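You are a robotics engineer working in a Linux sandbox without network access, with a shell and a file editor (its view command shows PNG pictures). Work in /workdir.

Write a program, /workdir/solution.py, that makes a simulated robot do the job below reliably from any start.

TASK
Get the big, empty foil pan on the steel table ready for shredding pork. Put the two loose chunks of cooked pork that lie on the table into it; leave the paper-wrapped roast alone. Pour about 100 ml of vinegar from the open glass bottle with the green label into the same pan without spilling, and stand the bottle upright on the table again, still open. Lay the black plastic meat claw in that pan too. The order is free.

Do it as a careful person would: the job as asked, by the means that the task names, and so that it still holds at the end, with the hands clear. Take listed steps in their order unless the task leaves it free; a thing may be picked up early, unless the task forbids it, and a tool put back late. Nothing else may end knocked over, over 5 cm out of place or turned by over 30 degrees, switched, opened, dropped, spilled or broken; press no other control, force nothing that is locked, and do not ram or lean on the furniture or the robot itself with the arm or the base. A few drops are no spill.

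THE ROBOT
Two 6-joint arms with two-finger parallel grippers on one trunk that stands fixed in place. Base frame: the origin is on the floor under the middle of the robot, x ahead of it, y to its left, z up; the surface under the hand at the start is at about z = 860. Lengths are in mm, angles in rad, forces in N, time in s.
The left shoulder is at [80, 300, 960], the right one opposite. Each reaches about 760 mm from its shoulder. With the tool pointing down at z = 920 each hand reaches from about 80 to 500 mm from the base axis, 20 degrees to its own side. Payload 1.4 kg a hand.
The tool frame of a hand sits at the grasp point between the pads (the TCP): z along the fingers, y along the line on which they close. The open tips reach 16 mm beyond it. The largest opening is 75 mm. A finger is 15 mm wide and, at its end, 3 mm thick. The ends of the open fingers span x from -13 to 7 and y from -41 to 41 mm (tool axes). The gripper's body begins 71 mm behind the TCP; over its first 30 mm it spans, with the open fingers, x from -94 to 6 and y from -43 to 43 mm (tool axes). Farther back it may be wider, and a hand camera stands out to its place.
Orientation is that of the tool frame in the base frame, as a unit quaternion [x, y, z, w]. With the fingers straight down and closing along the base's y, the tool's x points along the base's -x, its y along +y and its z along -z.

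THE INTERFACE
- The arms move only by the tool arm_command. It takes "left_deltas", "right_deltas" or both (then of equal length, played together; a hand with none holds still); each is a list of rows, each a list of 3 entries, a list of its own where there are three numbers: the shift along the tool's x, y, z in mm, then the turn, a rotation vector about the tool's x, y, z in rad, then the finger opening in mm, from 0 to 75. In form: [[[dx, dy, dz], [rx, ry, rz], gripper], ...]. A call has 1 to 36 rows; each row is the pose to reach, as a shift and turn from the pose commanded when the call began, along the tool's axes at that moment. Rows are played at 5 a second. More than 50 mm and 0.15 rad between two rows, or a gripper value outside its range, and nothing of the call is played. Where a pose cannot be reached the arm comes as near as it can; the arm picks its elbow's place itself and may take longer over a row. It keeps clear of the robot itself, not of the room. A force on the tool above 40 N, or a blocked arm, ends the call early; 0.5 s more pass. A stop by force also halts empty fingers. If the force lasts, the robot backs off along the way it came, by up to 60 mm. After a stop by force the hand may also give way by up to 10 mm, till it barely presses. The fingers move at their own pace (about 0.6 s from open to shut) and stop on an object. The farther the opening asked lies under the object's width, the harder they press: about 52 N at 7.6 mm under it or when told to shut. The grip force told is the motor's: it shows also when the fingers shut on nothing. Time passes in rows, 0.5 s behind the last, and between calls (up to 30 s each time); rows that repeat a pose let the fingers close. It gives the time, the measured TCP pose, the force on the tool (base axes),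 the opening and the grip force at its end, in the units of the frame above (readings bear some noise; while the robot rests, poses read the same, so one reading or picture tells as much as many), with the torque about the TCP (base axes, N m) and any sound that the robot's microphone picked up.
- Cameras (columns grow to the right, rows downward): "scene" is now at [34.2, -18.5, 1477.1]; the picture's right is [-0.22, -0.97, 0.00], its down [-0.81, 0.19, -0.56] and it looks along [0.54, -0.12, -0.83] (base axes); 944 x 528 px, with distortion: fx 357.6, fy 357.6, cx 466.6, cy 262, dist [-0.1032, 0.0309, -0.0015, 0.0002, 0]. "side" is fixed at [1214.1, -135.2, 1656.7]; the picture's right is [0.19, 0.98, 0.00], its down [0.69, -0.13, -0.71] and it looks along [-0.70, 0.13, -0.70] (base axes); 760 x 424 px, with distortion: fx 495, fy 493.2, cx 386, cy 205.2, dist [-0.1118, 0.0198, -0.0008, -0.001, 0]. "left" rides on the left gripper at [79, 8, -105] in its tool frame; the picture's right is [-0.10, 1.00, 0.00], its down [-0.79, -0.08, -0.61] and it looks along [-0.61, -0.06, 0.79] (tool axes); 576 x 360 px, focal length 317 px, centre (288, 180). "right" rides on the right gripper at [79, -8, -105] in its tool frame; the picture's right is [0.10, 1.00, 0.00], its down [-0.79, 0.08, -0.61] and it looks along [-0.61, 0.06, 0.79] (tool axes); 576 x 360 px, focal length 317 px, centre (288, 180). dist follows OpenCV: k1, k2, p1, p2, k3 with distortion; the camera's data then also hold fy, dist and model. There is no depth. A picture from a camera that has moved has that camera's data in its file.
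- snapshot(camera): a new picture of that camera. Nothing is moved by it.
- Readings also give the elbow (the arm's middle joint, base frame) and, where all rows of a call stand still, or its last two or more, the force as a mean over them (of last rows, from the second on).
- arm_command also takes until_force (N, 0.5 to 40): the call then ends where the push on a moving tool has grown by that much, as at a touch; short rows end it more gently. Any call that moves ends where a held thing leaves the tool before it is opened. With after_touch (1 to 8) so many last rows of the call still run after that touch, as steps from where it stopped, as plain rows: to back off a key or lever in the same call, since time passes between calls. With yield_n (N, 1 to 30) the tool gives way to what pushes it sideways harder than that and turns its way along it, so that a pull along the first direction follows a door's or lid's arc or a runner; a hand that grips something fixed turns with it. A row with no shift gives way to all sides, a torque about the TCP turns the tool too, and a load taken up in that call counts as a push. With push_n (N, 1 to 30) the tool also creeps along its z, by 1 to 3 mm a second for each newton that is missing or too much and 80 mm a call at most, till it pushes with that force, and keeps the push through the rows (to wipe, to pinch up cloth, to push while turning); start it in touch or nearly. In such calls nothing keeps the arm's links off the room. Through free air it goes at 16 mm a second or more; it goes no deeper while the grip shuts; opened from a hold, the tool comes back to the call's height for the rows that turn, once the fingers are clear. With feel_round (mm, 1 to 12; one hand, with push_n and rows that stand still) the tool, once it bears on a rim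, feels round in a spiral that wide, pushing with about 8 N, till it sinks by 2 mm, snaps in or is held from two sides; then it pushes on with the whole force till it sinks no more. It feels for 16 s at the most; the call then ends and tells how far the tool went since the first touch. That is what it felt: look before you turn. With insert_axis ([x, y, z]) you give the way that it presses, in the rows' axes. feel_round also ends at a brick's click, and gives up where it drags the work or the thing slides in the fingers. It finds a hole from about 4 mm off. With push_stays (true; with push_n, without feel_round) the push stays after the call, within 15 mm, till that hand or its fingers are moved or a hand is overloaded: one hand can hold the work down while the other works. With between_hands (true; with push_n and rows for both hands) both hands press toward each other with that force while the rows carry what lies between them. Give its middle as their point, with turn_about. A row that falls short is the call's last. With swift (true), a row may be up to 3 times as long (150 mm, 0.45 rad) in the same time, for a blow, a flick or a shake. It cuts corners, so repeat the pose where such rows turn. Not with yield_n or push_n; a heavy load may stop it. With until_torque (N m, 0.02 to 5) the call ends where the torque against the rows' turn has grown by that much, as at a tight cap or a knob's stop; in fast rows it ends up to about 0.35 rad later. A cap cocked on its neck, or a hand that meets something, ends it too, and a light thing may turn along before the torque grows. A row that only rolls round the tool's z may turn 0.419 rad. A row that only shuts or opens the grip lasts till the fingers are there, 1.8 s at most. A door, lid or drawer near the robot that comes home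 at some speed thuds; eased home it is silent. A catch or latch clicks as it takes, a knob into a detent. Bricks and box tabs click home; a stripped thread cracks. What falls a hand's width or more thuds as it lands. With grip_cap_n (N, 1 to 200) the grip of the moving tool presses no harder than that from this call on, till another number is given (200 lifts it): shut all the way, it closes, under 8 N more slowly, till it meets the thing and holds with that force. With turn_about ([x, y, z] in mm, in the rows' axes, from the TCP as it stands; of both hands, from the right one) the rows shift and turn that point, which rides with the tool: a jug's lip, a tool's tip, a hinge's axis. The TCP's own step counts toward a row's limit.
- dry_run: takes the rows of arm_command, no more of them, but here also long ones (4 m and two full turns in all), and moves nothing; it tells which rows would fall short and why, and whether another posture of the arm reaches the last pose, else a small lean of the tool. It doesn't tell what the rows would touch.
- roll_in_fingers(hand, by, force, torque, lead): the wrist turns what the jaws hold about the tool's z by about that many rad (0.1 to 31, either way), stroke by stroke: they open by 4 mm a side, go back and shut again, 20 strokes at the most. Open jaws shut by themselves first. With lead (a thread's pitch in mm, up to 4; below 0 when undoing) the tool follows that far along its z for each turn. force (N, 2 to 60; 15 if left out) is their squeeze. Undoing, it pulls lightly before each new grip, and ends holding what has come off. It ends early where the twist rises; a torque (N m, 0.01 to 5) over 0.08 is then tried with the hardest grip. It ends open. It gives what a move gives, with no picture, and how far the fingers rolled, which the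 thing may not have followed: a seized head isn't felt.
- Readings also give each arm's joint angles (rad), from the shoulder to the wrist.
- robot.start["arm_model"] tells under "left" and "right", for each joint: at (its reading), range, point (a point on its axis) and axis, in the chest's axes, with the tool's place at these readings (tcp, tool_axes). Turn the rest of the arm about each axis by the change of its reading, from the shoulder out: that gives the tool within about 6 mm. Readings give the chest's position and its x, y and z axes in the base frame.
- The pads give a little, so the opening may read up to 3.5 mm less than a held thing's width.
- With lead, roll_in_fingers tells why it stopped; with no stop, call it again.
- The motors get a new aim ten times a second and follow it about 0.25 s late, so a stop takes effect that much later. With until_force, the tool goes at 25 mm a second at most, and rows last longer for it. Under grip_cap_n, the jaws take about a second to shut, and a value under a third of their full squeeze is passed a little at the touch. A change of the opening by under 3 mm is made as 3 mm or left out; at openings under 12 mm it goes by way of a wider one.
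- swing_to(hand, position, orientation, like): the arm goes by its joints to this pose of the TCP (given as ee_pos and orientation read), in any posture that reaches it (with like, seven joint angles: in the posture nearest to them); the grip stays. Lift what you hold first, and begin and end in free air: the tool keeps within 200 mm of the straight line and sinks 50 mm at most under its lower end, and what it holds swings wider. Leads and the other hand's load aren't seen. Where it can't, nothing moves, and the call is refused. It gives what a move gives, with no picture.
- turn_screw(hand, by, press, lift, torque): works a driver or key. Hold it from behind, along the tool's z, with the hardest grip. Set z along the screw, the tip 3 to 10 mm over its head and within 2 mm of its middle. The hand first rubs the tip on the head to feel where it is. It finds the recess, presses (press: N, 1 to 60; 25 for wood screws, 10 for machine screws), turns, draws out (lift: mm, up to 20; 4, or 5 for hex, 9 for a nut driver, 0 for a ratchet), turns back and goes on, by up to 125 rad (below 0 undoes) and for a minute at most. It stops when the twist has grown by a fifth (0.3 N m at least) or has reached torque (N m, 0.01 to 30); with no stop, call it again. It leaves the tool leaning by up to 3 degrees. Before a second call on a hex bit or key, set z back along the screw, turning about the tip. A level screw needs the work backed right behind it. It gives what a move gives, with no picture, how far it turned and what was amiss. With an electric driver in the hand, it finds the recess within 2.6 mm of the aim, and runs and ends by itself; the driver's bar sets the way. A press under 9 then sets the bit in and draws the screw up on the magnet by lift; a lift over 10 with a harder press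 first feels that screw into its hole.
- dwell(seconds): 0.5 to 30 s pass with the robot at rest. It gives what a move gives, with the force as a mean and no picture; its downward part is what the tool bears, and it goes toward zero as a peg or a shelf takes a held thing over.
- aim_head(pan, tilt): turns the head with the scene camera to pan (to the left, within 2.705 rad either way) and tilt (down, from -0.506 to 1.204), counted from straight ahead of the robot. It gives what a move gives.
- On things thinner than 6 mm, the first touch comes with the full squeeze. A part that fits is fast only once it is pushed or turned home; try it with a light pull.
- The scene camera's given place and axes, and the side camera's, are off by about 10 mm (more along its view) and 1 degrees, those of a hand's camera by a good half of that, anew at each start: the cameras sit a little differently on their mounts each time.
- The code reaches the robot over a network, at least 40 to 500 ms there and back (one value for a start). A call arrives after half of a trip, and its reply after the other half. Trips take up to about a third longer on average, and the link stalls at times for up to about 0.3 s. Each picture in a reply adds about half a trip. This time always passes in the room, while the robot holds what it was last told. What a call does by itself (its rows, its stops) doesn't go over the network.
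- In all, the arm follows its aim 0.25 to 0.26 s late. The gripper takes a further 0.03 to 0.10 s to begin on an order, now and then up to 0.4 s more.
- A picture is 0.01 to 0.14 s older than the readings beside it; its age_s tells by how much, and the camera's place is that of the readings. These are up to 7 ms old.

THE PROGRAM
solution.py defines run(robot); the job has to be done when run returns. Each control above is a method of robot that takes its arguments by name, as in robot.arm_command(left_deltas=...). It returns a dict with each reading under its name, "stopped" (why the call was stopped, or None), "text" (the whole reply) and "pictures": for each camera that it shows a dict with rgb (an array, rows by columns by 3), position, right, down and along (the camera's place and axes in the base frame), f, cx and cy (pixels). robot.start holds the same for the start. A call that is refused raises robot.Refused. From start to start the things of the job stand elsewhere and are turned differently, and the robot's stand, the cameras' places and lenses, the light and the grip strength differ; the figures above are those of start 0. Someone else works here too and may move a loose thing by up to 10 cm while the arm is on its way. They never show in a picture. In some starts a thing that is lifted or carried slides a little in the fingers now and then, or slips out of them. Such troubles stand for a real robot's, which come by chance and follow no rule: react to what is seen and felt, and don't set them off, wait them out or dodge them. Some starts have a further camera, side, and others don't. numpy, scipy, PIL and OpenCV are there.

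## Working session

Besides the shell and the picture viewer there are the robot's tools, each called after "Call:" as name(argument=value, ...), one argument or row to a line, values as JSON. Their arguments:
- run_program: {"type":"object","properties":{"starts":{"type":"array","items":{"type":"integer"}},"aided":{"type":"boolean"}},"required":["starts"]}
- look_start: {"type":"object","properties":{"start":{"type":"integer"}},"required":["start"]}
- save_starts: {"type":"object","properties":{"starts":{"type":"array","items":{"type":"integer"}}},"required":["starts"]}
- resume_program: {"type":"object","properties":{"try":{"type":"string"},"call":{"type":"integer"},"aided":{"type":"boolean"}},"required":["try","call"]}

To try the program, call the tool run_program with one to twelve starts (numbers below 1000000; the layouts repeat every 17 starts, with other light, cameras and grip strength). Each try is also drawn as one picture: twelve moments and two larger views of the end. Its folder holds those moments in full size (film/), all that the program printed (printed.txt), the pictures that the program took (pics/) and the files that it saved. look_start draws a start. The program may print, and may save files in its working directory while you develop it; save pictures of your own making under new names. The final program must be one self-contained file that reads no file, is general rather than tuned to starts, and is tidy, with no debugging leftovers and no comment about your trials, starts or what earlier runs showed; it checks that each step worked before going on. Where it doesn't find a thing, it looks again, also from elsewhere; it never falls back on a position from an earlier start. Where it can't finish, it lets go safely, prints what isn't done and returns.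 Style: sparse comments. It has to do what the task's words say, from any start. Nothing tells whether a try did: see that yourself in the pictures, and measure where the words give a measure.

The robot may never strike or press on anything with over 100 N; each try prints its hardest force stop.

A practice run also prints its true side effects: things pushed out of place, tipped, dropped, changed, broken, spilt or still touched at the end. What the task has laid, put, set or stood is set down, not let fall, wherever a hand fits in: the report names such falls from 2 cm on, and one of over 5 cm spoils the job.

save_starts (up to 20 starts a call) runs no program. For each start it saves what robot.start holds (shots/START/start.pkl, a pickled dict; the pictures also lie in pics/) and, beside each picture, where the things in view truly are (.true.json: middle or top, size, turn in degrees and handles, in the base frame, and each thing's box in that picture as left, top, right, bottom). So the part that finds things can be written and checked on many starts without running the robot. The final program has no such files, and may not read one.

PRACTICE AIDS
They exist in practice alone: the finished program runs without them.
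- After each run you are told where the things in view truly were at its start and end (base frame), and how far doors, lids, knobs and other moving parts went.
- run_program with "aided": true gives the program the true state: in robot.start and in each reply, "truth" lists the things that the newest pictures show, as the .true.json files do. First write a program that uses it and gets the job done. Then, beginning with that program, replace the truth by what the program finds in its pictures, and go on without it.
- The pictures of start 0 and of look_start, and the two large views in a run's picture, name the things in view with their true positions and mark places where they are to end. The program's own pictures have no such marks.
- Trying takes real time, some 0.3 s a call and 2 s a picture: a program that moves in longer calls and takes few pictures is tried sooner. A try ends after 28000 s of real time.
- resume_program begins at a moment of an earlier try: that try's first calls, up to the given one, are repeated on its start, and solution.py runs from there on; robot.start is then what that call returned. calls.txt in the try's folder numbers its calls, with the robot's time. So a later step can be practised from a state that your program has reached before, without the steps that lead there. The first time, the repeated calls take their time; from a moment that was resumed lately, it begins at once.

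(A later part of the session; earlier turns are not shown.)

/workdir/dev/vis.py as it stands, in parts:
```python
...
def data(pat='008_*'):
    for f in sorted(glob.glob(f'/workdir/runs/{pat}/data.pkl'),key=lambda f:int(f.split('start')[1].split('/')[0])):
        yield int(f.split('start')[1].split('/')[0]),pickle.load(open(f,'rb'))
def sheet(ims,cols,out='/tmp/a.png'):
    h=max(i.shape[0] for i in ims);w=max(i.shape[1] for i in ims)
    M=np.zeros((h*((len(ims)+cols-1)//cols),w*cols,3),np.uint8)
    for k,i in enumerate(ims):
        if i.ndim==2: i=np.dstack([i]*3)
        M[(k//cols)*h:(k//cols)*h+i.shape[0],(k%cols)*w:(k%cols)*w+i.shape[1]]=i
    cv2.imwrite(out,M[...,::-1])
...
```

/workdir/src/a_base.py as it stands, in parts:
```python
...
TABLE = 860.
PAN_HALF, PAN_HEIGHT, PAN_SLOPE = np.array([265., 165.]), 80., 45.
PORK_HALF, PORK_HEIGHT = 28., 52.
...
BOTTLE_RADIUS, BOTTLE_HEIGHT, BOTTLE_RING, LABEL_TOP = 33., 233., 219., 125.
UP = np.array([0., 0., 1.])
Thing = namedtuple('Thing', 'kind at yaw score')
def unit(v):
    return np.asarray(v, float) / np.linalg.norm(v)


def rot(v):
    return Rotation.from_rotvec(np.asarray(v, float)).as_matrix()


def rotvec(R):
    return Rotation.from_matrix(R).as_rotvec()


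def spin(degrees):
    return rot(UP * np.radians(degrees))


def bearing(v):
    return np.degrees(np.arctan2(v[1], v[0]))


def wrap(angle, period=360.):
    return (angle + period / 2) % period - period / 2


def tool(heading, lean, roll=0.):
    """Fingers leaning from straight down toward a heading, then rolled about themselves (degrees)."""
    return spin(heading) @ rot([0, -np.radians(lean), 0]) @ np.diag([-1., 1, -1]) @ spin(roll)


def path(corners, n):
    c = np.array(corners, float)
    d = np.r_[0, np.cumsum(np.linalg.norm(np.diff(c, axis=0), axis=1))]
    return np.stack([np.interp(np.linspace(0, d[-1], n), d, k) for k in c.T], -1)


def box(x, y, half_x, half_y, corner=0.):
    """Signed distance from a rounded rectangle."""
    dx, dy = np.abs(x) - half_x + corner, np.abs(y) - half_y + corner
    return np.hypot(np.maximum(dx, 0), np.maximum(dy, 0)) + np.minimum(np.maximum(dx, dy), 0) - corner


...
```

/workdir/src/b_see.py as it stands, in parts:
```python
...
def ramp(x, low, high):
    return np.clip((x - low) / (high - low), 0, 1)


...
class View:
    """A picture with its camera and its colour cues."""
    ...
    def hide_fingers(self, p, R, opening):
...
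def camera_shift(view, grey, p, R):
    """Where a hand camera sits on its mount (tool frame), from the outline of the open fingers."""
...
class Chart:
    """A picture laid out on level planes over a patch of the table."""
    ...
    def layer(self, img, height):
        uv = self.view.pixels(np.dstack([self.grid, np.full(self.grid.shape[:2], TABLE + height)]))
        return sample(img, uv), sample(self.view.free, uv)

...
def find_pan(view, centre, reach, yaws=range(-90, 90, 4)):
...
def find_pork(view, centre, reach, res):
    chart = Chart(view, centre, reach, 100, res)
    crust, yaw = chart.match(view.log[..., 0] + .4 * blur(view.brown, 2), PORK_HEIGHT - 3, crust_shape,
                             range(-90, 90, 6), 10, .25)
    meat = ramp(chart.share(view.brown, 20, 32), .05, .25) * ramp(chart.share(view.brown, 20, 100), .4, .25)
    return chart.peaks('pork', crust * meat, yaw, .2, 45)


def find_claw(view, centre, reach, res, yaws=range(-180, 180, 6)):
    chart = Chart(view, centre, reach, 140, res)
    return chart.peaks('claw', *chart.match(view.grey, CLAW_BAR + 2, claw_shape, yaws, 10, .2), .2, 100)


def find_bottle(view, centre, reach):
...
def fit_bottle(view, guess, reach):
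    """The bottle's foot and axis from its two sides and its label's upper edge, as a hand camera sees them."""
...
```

```bash
cd /workdir/src; cat > c_arm.py <<'E'

# ---------------------------------------------------------------- moving

STIFFNESS = np.array([80., 80, 80, 10, 10, 10])  # N m / rad, from the shoulder out


class Setback(Exception):
    """A step did not go as planned."""


class Chain:
    """The kinematics of one arm in the base frame."""

    def __init__(self, start, side):
        model = start['arm_model'][side]
        self.used = [i for i, axis in enumerate(model['axis']) if np.linalg.norm(axis) > .5]
        origin, chest = np.array(start['chest position']), np.array(start['chest axes']).T
        self.rest = np.array(model['at'])[self.used]
        self.range = np.array(model['range'])[self.used]
        self.points = np.array(model['point'])[self.used] @ chest.T + origin
        self.axes = np.array([unit(model['axis'][i]) for i in self.used]) @ chest.T
        self.tcp = chest @ model['tcp'] + origin
        self.tool = Rotation.from_matrix(chest @ np.array(model['tool_axes']).T).as_matrix()

    def pose(self, q):
        """The TCP, its axes and its Jacobian."""
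        R, t, points, axes = np.eye(3), np.zeros(3), [], []
        for axis, point, turn in zip(self.axes, self.points, rot(self.axes * (q - self.rest)[:, None])):
            points.append(R @ point + t)
            axes.append(R @ axis)
            t, R = t + R @ (point - turn @ point), R @ turn
        p = R @ self.tcp + t
        return p, R @ self.tool, np.hstack([np.cross(axes, p - points), axes]).T

    def solve(self, p, R, q=None, margin=0.):
        q = self.rest if q is None else q
        scale = np.array([300, 300, 300, 1, 1, 1.])
        for _ in range(40):
            at, axes, J = self.pose(q)
            error, J = np.r_[p - at, rotvec(R @ axes.T)] / scale, J / scale[:, None]
            if np.abs(error).max() < 3e-5:
                return q
            step = J.T @ np.linalg.solve(J @ J.T + 1e-4 * np.eye(6), error)
            q = np.clip(q + step * min(1, .5 / np.abs(step).max()), *(self.range + [margin, -margin]).T)
        return None


class Arm:
    """Moves a soft arm: the sag under a load is fed forward, and what is left over is trimmed out."""

    def __init__(self, robot, side):
        self.robot, self.side, self.sign = robot, side, 1 if side == 'left' else -1
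        self.chain = Chain(robot.start, side)
        self.read(robot.start)
        self.goal = self.sent = self.p, self.R
        self.trim, self.mount = np.zeros(6), np.zeros(3)
        self.load, self.opening = 0., 75.

    def read(self, reply):
        self.p = np.array(reply[self.side + '_ee_pos'], float)
        self.R = Rotation.from_quat(reply[self.side + '_orientation']).as_matrix()
        self.q = np.array(reply[self.side + '_joint angles'])[self.chain.used]
        self.width = reply[self.side + '_gripper_width']

    def heading(self, p):
        return bearing(p - self.chain.points[0])

    def reaches(self, *poses):
        return all(self.chain.solve(p, R, margin=.04) is not None for p, R in poses)

    def softness(self):
        """The sag of the TCP in mm per kg."""
        return 9.81e-3 * np.sum(self.chain.pose(self.q)[2][2] ** 2 / STIFFNESS)

    def aim(self, p, R, load):
        q = self.chain.solve(p, R, self.q) if load else None
        if q is not None:
            p, R, _ = self.chain.pose(q + 9.81e-3 * load * self.chain.pose(q)[2][2] / STIFFNESS)
        return p + self.trim[:3], rot(self.trim[3:]) @ R

    def send(self, poses, **options):
        rows, (p0, R0) = [], self.sent
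        for p, R in poses:
            turn = rotvec(R0.T @ R)
            n = int(max(np.linalg.norm(p - p0) / 48, np.linalg.norm(turn) / .145)) + 1
            rows += [(p0 + (p - p0) * k / n, R0 @ rot(turn * k / n)) for k in range(1, n + 1)]
            p0, R0 = p, R
        for part in np.array_split(np.arange(len(rows)), (len(rows) + 35) // 36):
            p0, R0 = self.sent
            deltas = [[(R0.T @ (rows[i][0] - p0)).tolist(), rotvec(R0.T @ rows[i][1]).tolist(), self.opening]
                      for i in part]
            reply = self.robot.arm_command(**{self.side + '_deltas': deltas}, **options)
            self.read(reply)
            self.sent = rows[part[-1]]
            if reply['stopped']:
                self.goal = self.sent = self.p, self.R
                self.trim[:] = 0
                raise Setback(reply['stopped'])

    def route(self, *stops, pace=1., rest=0):
        """Go through stops of (position, axes) or (position, axes, load in kg), easing into each."""
        poses = []
        for p, R, *load in stops:
            (p0, R0), load = self.goal, load[0] if load else self.load
            turn = rotvec(R0.T @ R)
            n = int(max(np.linalg.norm(p - p0) / 30, np.linalg.norm(turn) / .1, abs(load - self.load) / .25) / pace) + 1
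            for k in (1 - np.cos(np.pi * np.arange(1, n + 1) / n)) / 2:
                poses.append(self.aim(p0 + (p - p0) * k, R0 @ rot(turn * k), self.load + (load - self.load) * k))
            self.goal, self.load = (p, R), load
        self.send(poses + poses[-1:] * rest)

    def settle(self, tolerance=2., axes=(1, 1, 1), tries=3):
        for _ in range(tries):
            error = np.r_[(self.goal[0] - self.p) * axes, rotvec(self.goal[1] @ self.R.T)]
            if np.linalg.norm(error[:3]) < tolerance and np.linalg.norm(error[3:]) < tolerance / 100:
                return
            self.trim += np.clip(error, *np.outer([-1, 1], [15, 15, 15, .1, .1, .1]))
            self.route(self.goal)

    def fingers(self, opening, force=200.):
        self.opening = float(opening)
        self.send([self.sent] * 5, grip_cap_n=force)

    def look(self):
        view = View(self.robot.snapshot(camera=self.side)['pictures'][self.side])
        view.pos += self.R @ self.mount
        view.hide_fingers(self.p, self.R, self.width)
        return view

    def park(self):
        """Up, then back beside the trunk, out of the head's view."""
        home = np.array([200., self.sign * 500, TABLE + 160]), tool(self.sign * 55, 15)
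        p, R = self.goal
        self.trim[:], self.load = 0, 0.
        self.route((np.r_[p[:2], max(p[2], TABLE + 135)], R), home)

    def calibrate(self):
        first = View(self.robot.start['pictures'][self.side])
        view = self.look()
        self.mount = camera_shift(view, (view.grey + first.grey) / 2, self.p, self.R)

E
cat > d_job.py <<'E'

# ---------------------------------------------------------------- planning

def local(thing, points):
    """Points in a thing's own frame: x, y and the height over the table."""
    return np.moveaxis((points - thing.at) @ spin(thing.yaw), -1, 0)


def distance(thing, points):
    """Roughly how far points are from a thing; of the pan only the walls count."""
    x, y, z = local(thing, points)
    if thing.kind == 'pan':
        inset = PAN_SLOPE * ramp(z, PAN_HEIGHT, 0) + 6
        return np.maximum(np.abs(box(x, y, *PAN_HALF, 40) + inset) - 6, z - PAN_HEIGHT)
    if thing.kind == 'pork':
        return np.maximum(box(x, y, PORK_HALF + 4, PORK_HALF), z - PORK_HEIGHT)
    if thing.kind == 'claw':
        return np.maximum(box(x - 50, y, 63, 62, 15), z - 28)
    return np.maximum(np.hypot(x, y) - BOTTLE_RADIUS, z - BOTTLE_HEIGHT)


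def clearance(things, points):
    return np.min([distance(thing, points).min(-1) for thing in things], 0)


def depth_in(pan, points):
    """How far points lie inside the pan's floor, seen from above."""
    return -box(*local(pan, points)[:2], *PAN_HALF - PAN_SLOPE)


def hand_points(opening):
    """Points on the fingers, the body and the camera (tool frame)."""
    finger = np.r_[path([[3, 3, 16], [2, 7, -2], [4, 13, -25], [8, 22, -50]], 8),
                   path([[-11, 3, 16], [-38, 6, -25], [-55, 16, -50]], 6)] + [0, opening / 2, 0]
    half = np.r_[finger, path([[6, 43, -71], [-94, 43, -71], [-94, 0, -71]], 7), [[60, 25, -88], [100, 25, -92]]]
    return np.r_[half, half * [1, -1, 1]]


def outline(thing):
    """Points round a thing's foot, from its grasp point."""
    back, front, half = (-32, 32, 30) if thing.kind == 'pork' else (-13, 113, 62)
    corners = [[back, half, 0], [front, half, 0], [front, -half, 0], [back, -half, 0], [back, half, 0]]
    return path(corners, 25) @ spin(thing.yaw).T


Grip = namedtuple('Grip', 'height look opening force least most')
GRIPS = {'pork': Grip(30., 52., 75., 5., 35., 70.), 'claw': Grip(16., 45., 44., 20., 12., 30.)}
CARRY = 110.


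def plan_grasp(arm, thing, others):
    """The best way to take a thing from above, as (merit, tool axes), or None."""
    grip = GRIPS[thing.kind]
    p, heading = thing.at + grip.height * UP, arm.heading(thing.at)
    options = []
    for facing in thing.yaw + np.array([0, 90, 180, 270] if thing.kind == 'pork' else [90, 270]):
        for lean in (10, 16, 24, 32):
            for cant in (0, -12, 12, -22, 22) if thing.kind == 'pork' else (0,):
                R = tool(heading, lean) @ spin(-wrap(facing - heading)) @ rot([np.radians(cant), 0, 0])
                points = p + hand_points(grip.opening) @ R.T
                room = clearance(others, np.r_[points, points - 25 * R[:, 2]])
                crosswise = thing.kind == 'pork' and abs(wrap(facing - thing.yaw, 180)) > 45
                merit = min(room, 16) - .3 * lean - .4 * abs(cant) - 14 * crosswise
                options.append((merit - .02 * abs(wrap(facing - heading)), R))
    for merit, R in sorted(options, key=lambda option: -option[0]):
        if arm.reaches((p, R), (p + CARRY * UP, R)):
            return merit, R
    return None


def plan_release(arm, thing, p, R, pan, others):
    """A free place well inside the pan for a thing that was grasped at p, R."""
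    x, y = np.meshgrid(np.arange(-190, 191, 15.), np.arange(-90, 91, 15.))
    options = []
    for spot in pan.at + np.c_[x.ravel(), y.ravel(), 0 * x.ravel()] @ spin(pan.yaw).T:
        for swivel in (0, -15, 15):
            turn = spin(arm.heading(spot) - arm.heading(p) + swivel)
            foot = spot + outline(thing) @ turn.T
            target = spot + (p[2] - TABLE) * UP
            hand = target + hand_points(GRIPS[thing.kind].opening) @ (turn @ R).T
            room = min(depth_in(pan, foot).min() + 5, clearance([pan] + others, np.r_[foot, hand]))
            if room > 0:
                far = np.linalg.norm((spot - arm.chain.points[0])[:2])
                options.append((min(room, 42) - .02 * far - .1 * abs(swivel), target, turn @ R))
    for _, target, axes in sorted(options, key=lambda option: -option[0]):
        if arm.reaches((target, axes), (target + CARRY * UP, axes)):
            return target, axes
    raise Setback('no free place in the pan is within reach')


# ---------------------------------------------------------------- the job

DOSE = 100.  # g, which is as many ml
BOTTLE_GRIP, BOTTLE_LEAN = 95., 75.
WORK_CENTRE, WORK_REACH = (570, 0), (250, 600)


class Job:
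    def __init__(self, robot):
        self.robot = robot
        self.arms = [Arm(robot, side) for side in ('left', 'right')]
        self.things = []
        self.poured = 0.

    def prepare(self):
        for arm in self.arms:
            arm.park()
            arm.calibrate()

    def all(self, kind):
        return [thing for thing in self.things if thing.kind == kind]

    def head_view(self, pan=0., tilt=.85):
        self.robot.aim_head(pan=pan, tilt=tilt)
        return View(self.robot.snapshot(camera='scene')['pictures']['scene'])

    def survey(self):
        view = self.head_view()
        self.things = (find_pan(view, WORK_CENTRE, WORK_REACH)[:1] + find_pork(view, WORK_CENTRE, WORK_REACH, 2.5)[:2]
                       + find_claw(view, WORK_CENTRE, WORK_REACH, 3)[:1] + find_bottle(view, WORK_CENTRE, WORK_REACH)[:1])
        note('survey', self.things)

    def locate_pan(self):
        old = self.all('pan')[0]
        found = find_pan(self.head_view(), old.at[:2], 130, old.yaw + np.arange(-24, 25, 3))
        note('pan', found)
        if found and np.linalg.norm(found[0].at - old.at) > 20:
            return found[0]
        return old

    def loose(self):
        pan = self.all('pan')[0]
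        return [thing for thing in self.all('pork') + self.all('claw') if depth_in(pan, thing.at) < -20]

    def arm_for(self, thing):
        return min(self.arms, key=lambda arm: np.linalg.norm(thing.at - arm.chain.points[0]))

    def spot(self, arm, thing, reach):
        """Find a thing again in the hand's picture."""
        view = arm.look()
        if thing.kind == 'pork':
            found = find_pork(view, thing.at[:2], reach + 15, 1.25)
        else:
            found = find_claw(view, thing.at[:2], reach + 15, 1.25, thing.yaw + np.arange(-16, 17, 2))
        note('spot', thing, found, arm=arm)
        if not found or np.linalg.norm(found[0].at - thing.at) > reach:
            raise Setback(f'the {thing.kind} is not where it was')
        turned = wrap(found[0].yaw - thing.yaw, 90 if thing.kind == 'pork' else 360)
        return found[0]._replace(yaw=thing.yaw + turned)

    def pick(self, arm, thing, R):
        grip = GRIPS[thing.kind]
        arm.opening = grip.opening
        sight = unit(UP * 1.5 - R[:, 2] + .5 * R[:, 0])
        for height, reach in ((CARRY, 55), (grip.look, 22), (grip.look, 8)):
            back = sight / sight[2] * height if height == CARRY else -R[:, 2] / -R[2, 2] * height
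            arm.route((thing.at + grip.height * UP + back, R))
            arm.settle(4 if height == CARRY else 2)
            seen = self.spot(arm, thing, reach)
            R, thing = spin(np.clip(seen.yaw - thing.yaw, -12, 12)) @ R, seen
        p = thing.at + grip.height * UP
        arm.route((p + 18 * R[:, 2] / R[2, 2], R), pace=.6)
        arm.settle(2)
        arm.route((p, R), pace=.4)
        arm.settle(2.5, tries=1)
        note('down', arm=arm)
        arm.fingers(0, grip.force)
        note('shut', arm=arm, look=True)
        if not grip.least < arm.width < grip.most:
            raise Setback(f'the fingers missed the {thing.kind}')
        return thing

    def put_in_pan(self, arm, thing, R):
        grip = GRIPS[thing.kind]
        others = [other for other in self.things if other is not thing and other.kind != 'pan']
        thing = self.pick(arm, thing, R)
        p, R = arm.p, arm.goal[1]
        arm.route((arm.goal[0] + CARRY * UP, R, .12), pace=.6)
        note('lifted', arm=arm, look=True)
        target, R = plan_release(arm, thing, p, R, self.locate_pan(), others)
        arm.route((target + CARRY * UP, R), pace=.7)
        arm.route((target + 20 * UP, R), pace=.6)
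        arm.settle(3)
        arm.route((target + 2 * UP, R, .06), pace=.3)
        note('placed', arm=arm, look=True)
        arm.fingers(min(75, arm.width + 18), grip.force)
        note('open', arm=arm, look=True)
        arm.route((target + 50 * R[:, 2] / R[2, 2], R, 0), pace=.5)

    def fill_pan(self):
        for _ in range(8):
            self.survey()
            plans = []
            for thing in self.loose():
                arm = self.arm_for(thing)
                plan = plan_grasp(arm, thing, [other for other in self.things if other is not thing])
                if plan:
                    plans.append((plan[0] + 20 * (thing.kind == 'pork'), arm, thing, plan[1]))
            note('plans', [(round(plan[0], 1), plan[2].kind) for plan in plans])
            if not plans:
                return
            _, arm, thing, R = max(plans, key=lambda plan: plan[0])
            try:
                self.put_in_pan(arm, thing, R)
            except Setback as why:
                print('Trying again:', why)
                arm.fingers(GRIPS[thing.kind].opening)
            arm.park()

    def take_bottle(self, arm, bottle):
        """Grasp the bottle from the outer side, which keeps its lever on the soft wrist short."""
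        heading = arm.heading(bottle.at) - arm.sign * 50
        ahead = spin(heading)[:, 0]
        foot, twist = bottle.at, np.eye(3)
        arm.opening = 75.
        arm.route((foot + 180 * UP - 190 * ahead, tool(heading, 45)))
        for back, rise, lean, reach in ((160, 50, 60, 40), (110, 15, 70, 20), (62, 0, BOTTLE_LEAN, 0), (62, 0, BOTTLE_LEAN, 0)):
            arm.route((foot + twist @ ((BOTTLE_GRIP + rise) * UP - back * ahead), twist @ tool(heading, lean)))
            arm.settle(3 if rise else 1.5)
            seen, axis, fit = fit_bottle(arm.look(), foot, reach)
            note('bottle', seen, axis, fit, arm=arm)
            if fit < .5 or np.linalg.norm((seen - foot)[:2]) > reach + 25:
                raise Setback('the bottle is not where it was')
            foot, twist = seen, rot(ahead * (np.cross(UP, axis) @ ahead))
        p, R = foot + twist @ (BOTTLE_GRIP * UP + 6 * ahead), twist @ tool(heading, BOTTLE_LEAN)
        arm.route((p - 30 * ahead, R), pace=.5)
        arm.settle(1.5, tries=2)
        arm.route((p, R), pace=.4)
        arm.settle(1.5, tries=1)
        note('at bottle', arm=arm, look=True)
        arm.fingers(0)
        note('bottle shut', arm=arm, look=True)
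        if not 55 < arm.width < 71:
            raise Setback('the fingers missed the bottle')

    def weigh(self, arm):
        """The load in kg. Coming to rest once from above and once from below cancels the joints' friction."""
        (p, R), load, heights = arm.goal, arm.load, []
        for extra in (.5, -.5):
            arm.route((p, R, load + extra), (p, R, load), pace=.7, rest=2)
            heights.append(arm.p[2])
            note('weigh', extra, arm=arm)
        return load + (p[2] - np.mean(heights)) / arm.softness()

    def plan_pour(self, arm, R):
        pan = self.all('pan')[0]
        inside = [thing for thing in self.things if thing.kind in ('pork', 'claw')]
        x, y = np.meshgrid(np.arange(-180, 181, 20.), np.arange(-80, 81, 20.))
        options = []
        for spot in pan.at + np.c_[x.ravel(), y.ravel(), 0 * x.ravel()] @ spin(pan.yaw).T:
            for heading in -arm.sign * np.arange(40, 101, 10):
                p = spot - 140 * spin(heading + arm.sign * 90)[:, 0]
                yaw = abs(heading - arm.heading(p - 165 * spin(heading)[:, 0]))
                merit = min(depth_in(pan, spot), 90) + .5 * min(clearance(inside, spot[None]) if inside else 50, 50)
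                options.append((merit - abs(yaw - 57), p, spin(heading - bearing(R[:, 2])) @ R))
        for _, p, axes in sorted(options, key=lambda option: -option[0]):
            if arm.reaches((p + 260 * UP, axes), (p + 175 * UP, axes @ spin(-arm.sign * 105))):
                return p, axes
        raise Setback('the pan is out of reach for pouring')

    def pour(self, arm, p, R):
        upright = p + 220 * UP, R
        arm.route(upright, pace=.5)
        arm.load = self.weigh(arm)
        full = self.weigh(arm)
        note('full', full, arm=arm, look=True)
        roll = 76.
        for _ in range(16):
            left = arm.load - self.poured / 1000
            load = arm.load
            arm.route((p + 180 * UP, R @ spin(-arm.sign * (roll - 8)), left))
            arm.route((p + 175 * UP, R @ spin(-arm.sign * roll)), pace=.3, rest=12)
            note('tilted', roll, arm=arm, head=True)
            arm.route((*upright, load))
            self.poured = 1000 * (full - self.weigh(arm))
            note('sip', roll, self.poured, arm=arm, look=True)
            if self.poured > DOSE - 5:
                return
            roll += np.clip((DOSE - self.poured) / 30, .3, 3)

    def add_vinegar(self):
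        bottle = self.all('bottle')[0]
        arm = self.arm_for(bottle)
        self.take_bottle(arm, bottle)
        stand, R = arm.p, arm.R
        trim = arm.trim.copy()
        arm.trim[:] = 0
        arm.route((stand, R, .62), (stand + 135 * UP, R), pace=.5)
        note('bottle lifted', arm=arm, look=True)
        self.pour(arm, *self.plan_pour(arm, R))
        arm.route((stand + 135 * UP, R, arm.load - self.poured / 1000), pace=.5)
        arm.route((stand + 25 * UP, R), pace=.5)
        arm.settle(3)
        note('above stand', arm=arm, look=True)
        arm.route((stand, R), pace=.2)
        arm.route((stand, R, 0), pace=.4)
        arm.settle(2, axes=(1, 1, 0))
        note('stood', arm=arm, look=True)
        arm.fingers(75)
        note('let go', arm=arm, look=True)
        back = unit(R[:, 2] * [1, 1, 0])
        arm.route((stand - 70 * back, R), pace=.4)
        arm.route((stand - 170 * back + 70 * UP, tool(bearing(back), 50)))
        arm.park()


def run(robot):
    job = Job(robot)
    job.prepare()
    job.fill_pan()
    job.add_vinegar()
    job.survey()
E
cat > z_dev.py <<'E'


import pickle as _pk
np.set_printoptions(precision=2, suppress=True, linewidth=200)
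_LOG = []
_R = [None]
class _Spy:
    def __init__(s, r): s.r = r; s.start = r.start; s.Refused = r.Refused; s.last = r.start; s.n = 0; s.truth = r.start.get('truth')
    def __getattr__(s, k):
        def f(**a):
            out = getattr(s.r, k)(**a); s.n += 1
            if k == 'snapshot':
                s.truth = out.get('truth', s.truth)
                _LOG.append(dict(tag='pic', cam=a['camera'], n=s.n, truth=out.get('truth'), pic={q: v for q, v in out['pictures'][a['camera']].items() if q != 'rgb'}))
            else:
                s.last = out
                if out['stopped']: print('STOPPED', s.n, out['text'][:400])
            return out
        return f
def _fmt(x):
    if isinstance(x, Thing): return '%s(%.0f,%.0f y%.0f s%.2f)' % (x.kind, x.at[0], x.at[1], x.yaw, x.score)
    if isinstance(x, (list, tuple)): return '[' + ' '.join(_fmt(k) for k in x) + ']'
    if isinstance(x, (float, np.floating)): return '%.3f' % x
    return str(x)
def note(tag, *a, arm=None, look=False, head=False):
    r = _R[0]
    if look and _PICS: r.snapshot(camera=arm.side)
    if head and _PICS: r.snapshot(camera='scene')
    s = '#%d t%.0f %s %s' % (r.n, r.last['time'], tag, ' '.join(_fmt(x) for x in a))
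    d = dict(tag=tag, a=[tuple(x) if isinstance(x, Thing) else x for x in a if not isinstance(x, list)], n=r.n, last={k: v for k, v in r.last.items() if k not in ('pictures', 'arm_model')})
    if arm:
        s += ' | p%s e%s r%s w%.1f load%.3f' % (arm.p.round(1), (arm.p - arm.goal[0]).round(1), np.degrees(rotvec(arm.R @ arm.goal[1].T)).round(1), arm.width, arm.load)
        d.update(p=arm.p, R=arm.R, q=arm.q, goal=arm.goal, sent=arm.sent, mount=arm.mount, load=arm.load, soft=arm.softness(), side=arm.side, width=arm.width)
    print(s); _LOG.append(d)
_run = run
def run(robot):
    _R[0] = _Spy(robot)
    try: _run(_R[0])
    finally: _pk.dump(_LOG, open('log.pkl', 'wb'))
E
cat > build.sh <<'E'
#!/bin/bash
# build.sh dev [pics 0/1] [extra.py] | build.sh final
cd /workdir/src
if [ "$1" = final ]; then cat a_base.py b_see.py c_arm.py d_job.py | grep -v '^ *note(' > ../solution.py
else (cat a_base.py b_see.py c_arm.py d_job.py $3 z_dev.py; echo "_PICS = ${2:-1}") > ../solution.py; fi
python -m py_compile ../solution.py
E
chmod +x build.sh; ./build.sh dev; python - <<'E'
exec(open('../solution.py').read())
import pickle,time
S=pickle.load(open('../shots/0/start.pkl','rb'))
class Rb: start=S
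J=Job(Rb); L,Ra=J.arms
T=lambda k,x,y,a:Thing(k,np.array([x,y,860.]),a,1)
J.things=[T('pan',630,-10,0),T('pork',436,-260,0),T('pork',432,-380,0),T('claw',585,-273,8),T('bottle',550,280,0)]
for i in (1,2,3):
    th=J.things[i]; o=[t for t in J.things if t is not th]; t=time.time()
    m,R=plan_grasp(Ra,th,o); p=th.at+GRIPS[th.kind].height*UP
    tg,R2=plan_release(Ra,th,p,R,J.things[0],o[1:]); print(th.kind,m,R[:,2],R[:,0],tg,R2[:,2],time.time()-t)
    J.things[i]=T(th.kind,*tg[:2],th.yaw+bearing((R2@R.T)[:,0]))
t=time.time();p,R=J.plan_pour(L,tool(-50,75));print(p,R[:,2],(R@spin(-90))@(R.T@UP),time.time()-t)
E
```

```text
Traceback (most recent call last):
  File "<stdin>", line 11, in <module>
  File "<string>", line 513, in plan_release
Setback: no free place in the pan is within reach
```

```bash
cd /workdir/src; cat > t3.py <<'E'
exec(open('../solution.py').read())
import pickle,time
S=pickle.load(open('../shots/0/start.pkl','rb'))
class Rb: start=S
J=Job(Rb); L,Ra=J.arms
for lean in (10,16,24,32):
  for roll in (0,90):
    print(lean,roll,[(z,max([r for r in range(300,700,10) if Ra.reaches((np.array([60+r,-300,z]),tool(0,lean,roll)))] or [0])) for z in (876,890,960,986,1000,1030)])
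print(min([r for r in range(100,700,10) if Ra.reaches((np.array([60+r,-300,1000]),tool(0,10,0)))]))
E
python t3.py
```

```text
10 0 [(876, 500), (890, 500), (960, 460), (986, 440), (1000, 420), (1030, 380)]
10 90 [(876, 550), (890, 540), (960, 510), (986, 490), (1000, 470), (1030, 430)]
16 0 [(876, 530), (890, 530), (960, 490), (986, 480), (1000, 460), (1030, 430)]
16 90 [(876, 570), (890, 570), (960, 540), (986, 530), (1000, 510), (1030, 490)]
24 0 [(876, 570), (890, 560), (960, 530), (986, 520), (1000, 510), (1030, 490)]
24 90 [(876, 610), (890, 600), (960, 580), (986, 560), (1000, 560), (1030, 540)]
32 0 [(876, 600), (890, 600), (960, 570), (986, 560), (1000, 550), (1030, 530)]
32 90 [(876, 640), (890, 640), (960, 610), (986, 600), (1000, 600), (1030, 580)]
100
```

```bash
cd /workdir/src; python - <<'E'
s=open('a_base.py').read()
s=s.replace("return rot(UP * np.radians(degrees))","return rot(np.multiply.outer(np.radians(degrees), UP))")
open('a_base.py','w').write(s)
s=open('c_arm.py').read()
s=s.replace('''    def softness(self):''','''    def leaning(self, p, R):
        """The pose with the least further lean outward that the arm reaches."""
        for lean in np.radians(np.arange(0, 40, 4)):
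            axes = rot(-lean * spin(self.heading(p))[:, 1]) @ R
            if self.reaches((p, axes)):
                return p, axes
        raise Setback('out of reach')

    def softness(self):''')
open('c_arm.py','w').write(s)
s=open('d_job.py').read()
i=s.index('def plan_grasp'); j=s.index('# ---------------------------------------------------------------- the job')
s=s[:i]+'''def plan_release(arm, thing, p, R, pan, others, slack):
    """A free place well inside the pan for a thing that is grasped at p, R, at most slack worse than the best."""
    x, y, swivel = (k.ravel() for k in np.meshgrid(np.arange(-190, 191, 12.), np.arange(-84, 85, 12.), (0, -15, 15)))
    spots = pan.at + np.c_[x, y, 0 * x] @ spin(pan.yaw).T
    turns = spin(arm.heading(spots.T) - arm.heading(p) + swivel)
    targets = spots + (p[2] - TABLE) * UP
    foot = spots[:, None] + outline(thing) @ turns.transpose(0, 2, 1)
    hand = targets[:, None] + hand_points(GRIPS[thing.kind].opening) @ (turns @ R).transpose(0, 2, 1)
    room = np.minimum(depth_in(pan, foot).min(1) + 5, clearance([pan] + others, np.hstack([foot, hand])))
    far = np.linalg.norm((spots - arm.chain.points[0])[:, :2], axis=1)
    merit = np.minimum(room, 38) - .06 * far - .1 * np.abs(swivel)
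    limit = np.inf
    for i in np.argsort(-merit):
        if merit[i] < merit.max() - slack:
            break
        if room[i] > 0 and far[i] < limit:
            if arm.reaches((targets[i], turns[i] @ R), (targets[i] + 25 * UP, turns[i] @ R)):
                return targets[i], turns[i] @ R
            limit = far[i] - 5
    return None


def plan_grasp(arm, thing, pan, others):
    """The best way to take a thing from above, as (merit, tool axes), or None."""
    grip = GRIPS[thing.kind]
    p, heading = thing.at + grip.height * UP, arm.heading(thing.at)
    options = []
    for facing in thing.yaw + np.array([0, 90, 180, 270] if thing.kind == 'pork' else [90, 270]):
        for lean in (10, 15, 20, 26, 32):
            for cant in (0, -12, 12, -22, 22) if thing.kind == 'pork' else (0,):
                R = tool(heading, lean) @ spin(-wrap(facing - heading)) @ rot([np.radians(cant), 0, 0])
                points = p + hand_points(grip.opening) @ R.T
                room = clearance([pan] + others, np.r_[points, points - 25 * R[:, 2]])
                crosswise = thing.kind == 'pork' and abs(wrap(facing - thing.yaw, 180)) > 45
                merit = min(room, 16) - .3 * lean - .4 * abs(cant) - 14 * crosswise
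                options.append((merit - .02 * abs(wrap(facing - heading)), R))
    for slack in (6, 40):
        for merit, R in sorted(options, key=lambda option: -option[0])[:30]:
            if arm.reaches((p, R), (p - grip.look * R[:, 2], R)) and plan_release(arm, thing, p, R, pan, others, slack):
                return merit, R
    return None


'''+s[j:]
s=s.replace("arm.route((thing.at + grip.height * UP + back, R))","arm.route(arm.leaning(thing.at + grip.height * UP + back, R))")
s=s.replace('''        arm.route((arm.goal[0] + CARRY * UP, R, .12), pace=.6)
        note('lifted', arm=arm, look=True)
        target, R = plan_release(arm, thing, p, R, self.locate_pan(), others)
        arm.route((target + CARRY * UP, R), pace=.7)
''','''        arm.route((*arm.leaning(p + CARRY * UP, R), .12), pace=.6)
        note('lifted', arm=arm, look=True)
        target, R = plan_release(arm, thing, p, R, self.locate_pan(), others, 60)
        arm.route(arm.leaning(target + CARRY * UP, R), pace=.7)
''')
s=s.replace("plan = plan_grasp(arm, thing, [other for other in self.things if other is not thing])","plan = plan_grasp(arm, thing, self.all('pan')[0], [other for other in self.things[1:] if other is not thing])")
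s=s.replace("arm.route((target + 50 * R[:, 2] / R[2, 2], R, 0), pace=.5)","arm.route((*arm.leaning(target + 50 * R[:, 2] / R[2, 2], R), 0), pace=.5)")
open('d_job.py','w').write(s)
s=open('c_arm.py').read()
s=s.replace("return bearing(p - self.chain.points[0])","return bearing((p.T - self.chain.points[0]).T)")
s=s.replace("self.route((np.r_[p[:2], max(p[2], TABLE + 135)], R), home)","self.route(self.leaning(np.r_[p[:2], max(p[2], TABLE + 135)], R), home)")
open('c_arm.py','w').write(s)
E
./build.sh dev; cat > t3.py <<'E'
exec(open('../solution.py').read())
import pickle,time
S=pickle.load(open('../shots/0/start.pkl','rb'))
class Rb: start=S
J=Job(Rb); L,Ra=J.arms
for dy in (0,100,-100):
  T=lambda k,x,y,a,d=dy:Thing(k,np.array([x,y+d,860.]),a,1)
  J.things=[T('pan',630,-10,0),T('pork',436,-260,0),T('pork',432,-380,0),T('claw',585,-273,8),T('bottle',550,280,0)]
  for i in (1,2,3):
    th=J.things[i]; o=[t for t in J.things[1:] if t is not th]; t=time.time()
    m,R=plan_grasp(Ra,th,J.things[0],o); p=th.at+GRIPS[th.kind].height*UP
    tg,R2=plan_release(Ra,th,p,R,J.things[0],o,60); print(th.kind,round(m,1),np.degrees(np.arccos(-R[2,2])).round(),R[:,0],tg-[0,dy,0],round(time.time()-t,2))
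    J.things[i]=T(th.kind,*tg[:2],th.yaw+bearing((R2@R.T)[:,0]),0)
  t=time.time();p,R=J.plan_pour(L,tool(-50,75));print(p-[0,dy,0],bearing(R[:,2]),(R@spin(-90))@(R.T@UP),time.time()-t)
E
python t3.py
```

```text
pork 8.1 26.0 [-0.9   0.01 -0.44] [548. -34. 890.] 0.22
pork 12.8 10.0 [-0.99 -0.   -0.17] [476. -58. 890.] 0.87
claw -4.4 32.0 [-0.13  0.99 -0.05] [632. -34. 876.] 0.68
[372.13   5.69 860.  ] -80.0 [0.91 0.41 0.07] 0.13504767417907715
pork 11.1 15.0 [-0.97  0.01 -0.24] [464. -70. 890.] 0.77
pork 6.3 32.0 [-0.85  0.01 -0.53] [548. -70. 890.] 1.33Traceback (most recent call last):
  File "/workdir/src/t3.py", line 11, in <module>
    m,R=plan_grasp(Ra,th,J.things[0],o); p=th.at+GRIPS[th.kind].height*UP
    ^^^
TypeError: cannot unpack non-iterable NoneType object
```

```bash
cd /workdir/src; python - <<'E'
s=open('c_arm.py').read()
i=s.index('    def pose(self, q):'); j=s.index('class Arm:')
s=s[:i]+'''    def pose(self, q):
        """The TCP, its axes and its Jacobian, for each row of joint angles."""
        R, t, points, axes = np.tile(np.eye(3), (len(q), 1, 1)), np.zeros((len(q), 3)), [], []
        for axis, point, angle in zip(self.axes, self.points, (q - self.rest).T):
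            points.append(R @ point + t)
            axes.append(R @ axis)
            R = R @ rot(np.outer(angle, axis))
            t = points[-1] - R @ point
        p = R @ self.tcp + t
        return p, R @ self.tool, np.dstack([np.cross(axes, p - points), axes]).transpose(1, 2, 0)

    def solve(self, p, R, margin=0.):
        """Joint angles for rows of poses, and which of the poses they reach."""
        q, scale = np.tile(self.rest, (len(p), 1)), np.array([300, 300, 300, 1, 1, 1.])
        for _ in range(25):
            at, axes, J = self.pose(q)
            error, J = np.c_[p - at, rotvec(R @ axes.mT)] / scale, J / scale[:, None]
            if np.abs(error).max() < 3e-5:
                break
            step = (J.mT @ np.linalg.solve(J @ J.mT + 1e-4 * np.eye(6), error[..., None]))[..., 0]
            step /= np.maximum(1, 2 * np.abs(step).max(1, keepdims=True))
            q = np.clip(q + step, *(self.range + [margin, -margin]).T)
        return q, np.abs(error).max(1) < 1e-3


'''+s[j:]
i=s.index('    def heading(self, p):'); j=s.index('    def send(self')
s=s[:i]+'''    def heading(self, p):
        return bearing(p - self.chain.points[0])

    def reaches(self, p, R):
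        return self.chain.solve(p, R, .04)[1]

    def outward(self, p, degrees):
        """Turns that lean the fingers away from the shoulder."""
        return rot(-np.radians(degrees)[:, None] * spin(self.heading(p))[..., 1])

    def leaning(self, p, R):
        """The pose with the least further lean outward that the arm reaches."""
        axes = self.outward(p, np.arange(0, 44, 4)) @ R
        reached = self.reaches(np.tile(p, (len(axes), 1)), axes)
        if not reached.any():
            raise Setback('out of reach')
        return p, axes[reached.argmax()]

    def softness(self):
        """The sag of the TCP in mm per kg."""
        return 9.81e-3 * np.sum(self.chain.pose(self.q[None])[2][0, 2] ** 2 / STIFFNESS)

    def aim(self, p, R, load):
        """What to command so that the loaded tool comes to these poses."""
        q = self.chain.solve(p, R)[0]
        at, axes, J = self.chain.pose(q)
        raised, tipped, _ = self.chain.pose(q + 9.81e-3 * load[:, None] * J[:, 2] / STIFFNESS)
        return list(zip(p + raised - at + self.trim[:3], rot(self.trim[3:]) @ tipped @ axes.mT @ R))

'''+s[j:]
s=s.replace('''            for k in (1 - np.cos(np.pi * np.arange(1, n + 1) / n)) / 2:
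                poses.append(self.aim(p0 + (p - p0) * k, R0 @ rot(turn * k), self.load + (load - self.load) * k))
''','''            k = (1 - np.cos(np.pi * np.arange(1, n + 1) / n)) / 2
            poses += self.aim(p0 + np.outer(k, p - p0), R0 @ rot(np.outer(k, turn)), self.load + k * (load - self.load))
''')
open('c_arm.py','w').write(s)
s=open('a_base.py').read()
s=s.replace("np.arctan2(v[1], v[0])","np.arctan2(v[..., 1], v[..., 0])")
s=s.replace("return spin(heading) @ rot([0, -np.radians(lean), 0]) @","return spin(heading) @ rot(np.multiply.outer(np.radians(lean), [0, -1, 0])) @")
s=s.replace('''def path(''','''def combinations(*choices):
    return [k.ravel() for k in np.meshgrid(*choices)]


def path(''')
open('a_base.py','w').write(s)
s=open('d_job.py').read()
i=s.index('def plan_release'); j=s.index('# ---------------------------------------------------------------- the job')
s=s[:i]+'''def floor_spots(pan, x, y):
    return pan.at + np.c_[x, y, 0 * x] @ spin(pan.yaw).T


def plan_grasp(arm, thing, others):
    """The best way to take a thing from above, as (merit, tool axes); the merit is -inf out of reach."""
    grip, pork = GRIPS[thing.kind], thing.kind == 'pork'
    side, lean, cant = combinations((0, 90, 180, 270) if pork else (90, 270), (12, 18, 25, 32),
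                                    (0, -12, 12, -22, 22) if pork else (0,))
    p, heading = np.tile(thing.at + grip.height * UP, (len(side), 1)), arm.heading(thing.at)
    roll = wrap(heading - thing.yaw - side)
    R = tool(heading, lean, roll) @ rot(np.outer(np.radians(cant), [1, 0, 0]))
    hand = hand_points(grip.opening)
    room = clearance(others, p[:, None] + np.r_[hand, hand - [0, 0, 25]] @ R.mT)
    merit = np.minimum(room, 16) - .3 * lean - .4 * np.abs(cant) - 14 * pork * (side % 180 > 0) - .02 * np.abs(roll)
    merit[~(arm.reaches(p, R) & arm.reaches(p - grip.look * R[..., 2], R))] = -np.inf
    return merit.max(), R[merit.argmax()]


def plan_release(arm, thing, p, R, pan, others):
    """The tool's pose to set down, well inside the pan, a thing that was grasped at p, R."""
    x, y, swivel, lean = combinations(np.arange(-180, 181, 15.), np.arange(-75, 76, 15.), range(-90, 91, 30), (0, 8, 16))
    spots = floor_spots(pan, x, y)
    turns = arm.outward(spots, lean) @ spin(arm.heading(spots) - arm.heading(p) + swivel)
    foot = (outline(thing) - (p[2] - TABLE) * UP) @ turns.mT
    targets = spots - foot[..., 2].min(1)[:, None] * UP
    foot += targets[:, None]
    hand = targets[:, None] + hand_points(GRIPS[thing.kind].opening) @ (turns @ R).mT
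    room = np.minimum(depth_in(pan, foot).min(1) + 5, clearance([pan] + others, np.hstack([foot, hand])))
    merit = (np.minimum(room, 32) + .1 * np.minimum(room, 50) - .04 * np.linalg.norm(spots - arm.chain.points[0], axis=1)
             - .5 * (foot[..., 2].mean(1) - TABLE) - .02 * np.abs(swivel))
    order = np.argsort(-merit)
    order = order[room[order] > 0]
    for batch in np.array_split(order, len(order) // 200 + 1):
        reached = batch[arm.reaches(targets[batch] + 20 * UP, turns[batch] @ R)] if len(batch) else batch
        if len(reached):
            note('release', room[reached[0]], swivel[reached[0]], lean[reached[0]], targets[reached[0]])
            return targets[reached[0]], turns[reached[0]] @ R
    raise Setback('no free place in the pan is within reach')


def plan_pour(arm, R, pan, others):
    """Where over the pan to hold the bottle, and the tool's axes with the bottle upright."""
    x, y, heading = combinations(np.arange(-180, 181, 20.), np.arange(-80, 81, 20.), -arm.sign * np.arange(30, 121, 10))
    spots = floor_spots(pan, x, y)
    p = spots - 135 * spin(heading + arm.sign * 90)[..., 0]
    axes = spin(heading - bearing(R[:, 2])) @ R
    askew = np.abs(heading - arm.heading(p - 165 * axes[..., 2]))
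    merit = np.minimum(np.minimum(depth_in(pan, spots), depth_in(pan, p) + 50), 75) - np.abs(askew - 57)
    if others:
        merit += .5 * np.minimum(clearance(others, spots[:, None]), 45)
    merit[~(arm.reaches(p + 280 * UP, axes) & arm.reaches(p + 175 * UP, axes @ spin(-arm.sign * 105)))] = -np.inf
    if merit.max() < 20:
        raise Setback('the pan is out of reach for pouring')
    note('pour at', merit.max(), spots[merit.argmax()], p[merit.argmax()], heading[merit.argmax()])
    return p[merit.argmax()], axes[merit.argmax()]


'''+s[j:]
i=s.index('    def plan_pour(self'); j=s.index('    def pour(self')
s=s[:i]+s[j:]
s=s.replace("self.pour(arm, *self.plan_pour(arm, R))","self.pour(arm, *plan_pour(arm, R, self.locate_pan(), self.all('pork') + self.all('claw')))")
s=s.replace("self.locate_pan(), others, 60)","self.locate_pan(), others)")
s=s.replace('''                plan = plan_grasp(arm, thing, self.all('pan')[0], [other for other in self.things[1:] if other is not thing])
                if plan:''','''                plan = plan_grasp(arm, thing, [other for other in self.things if other is not thing])
                if np.isfinite(plan[0]):''')
open('d_job.py','w').write(s)
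s=open('t3.py').read()
s=s.replace("plan_grasp(Ra,th,J.things[0],o)","plan_grasp(Ra,th,[J.things[0]]+o)").replace(",o,60)",",o)").replace("J.plan_pour(L,tool(-50,75))","plan_pour(L,tool(-50,75),J.things[0],J.things[1:4])").replace("class Rb","note=lambda *a,**k:print('   ',*a)\nclass Rb")
open('t3.py','w').write(s)
E
./build.sh dev; python t3.py
```

```text
    release 46.977103426644774 -90 8 [510.   -25.   894.33]
pork 12.3 12.0 [-0.98  0.   -0.21] [510.   -25.   894.33] 0.11
    release 12.795793001472134 30 8 [465.    50.   895.81]
pork 12.2 12.0 [-0.98 -0.   -0.2 ] [465.    50.   895.81] 0.22
    release 10.607968273205195 0 8 [585.   -40.   878.41]
claw 10.7 12.0 [-0.14  0.99 -0.02] [585.   -40.   878.41] 0.09
    pour at 83.52998457829207 [710.  30. 860.] [583.14 -16.17 860.  ] -70
[583.14 -16.17 860.  ] -70.0 [0.82 0.57 0.07] 0.20977401733398438
    release 34.09042153735868 -90 16 [495.    75.   899.67]
pork 12.0 12.0 [-0.98  0.01 -0.19] [495.   -25.   899.67] 0.14Traceback (most recent call last):
  File "/workdir/src/t3.py", line 13, in <module>
    tg,R2=plan_release(Ra,th,p,R,J.things[0],o); print(th.kind,round(m,1),np.degrees(np.arccos(-R[2,2])).round(),R[:,0],tg-[0,dy,0],round(time.time()-t,2))
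          ~~~~~~~~~~~~^^^^^^^^^^^^^^^^^^^^^^^^^
  File "<string>", line 533, in plan_release
Setback: no free place in the pan is within reach
```

```bash
cd /workdir/src; cat > t1.py <<'E'
import sys,time; sys.path.insert(0,'../dev')
from vis import data,sheet
exec(open('a_base.py').read()+open('b_see.py').read())
ims=[]
def u8(a,lo,hi): return (255*ramp(a,lo,hi)).astype(np.uint8)
for s,T in data():
    if s not in (0,5,8,12): continue
    v=View(T['scene']['pic']); p=find_pan(v,(600,0),(250,500))[0]
    c=Chart(v,p.at[:2],(310,215),10,1)
    f=lambda a:np.ascontiguousarray(a[::-1,::-1])
    im=u8(c.layer(v.grey,80)[0],4.3,5.8); im=np.dstack([im]*3)
    d=box(*np.moveaxis((c.grid-p.at[:2])@spin(p.yaw)[:2,:2],2,0),*PAN_HALF,35); im[(abs(d)<.5)&(c.grid.sum(2)%6<2)]=(255,0,0)
    ims+=[f(im)]
sheet(ims,4)
E
python t1.py
```

```text
(no output)
```

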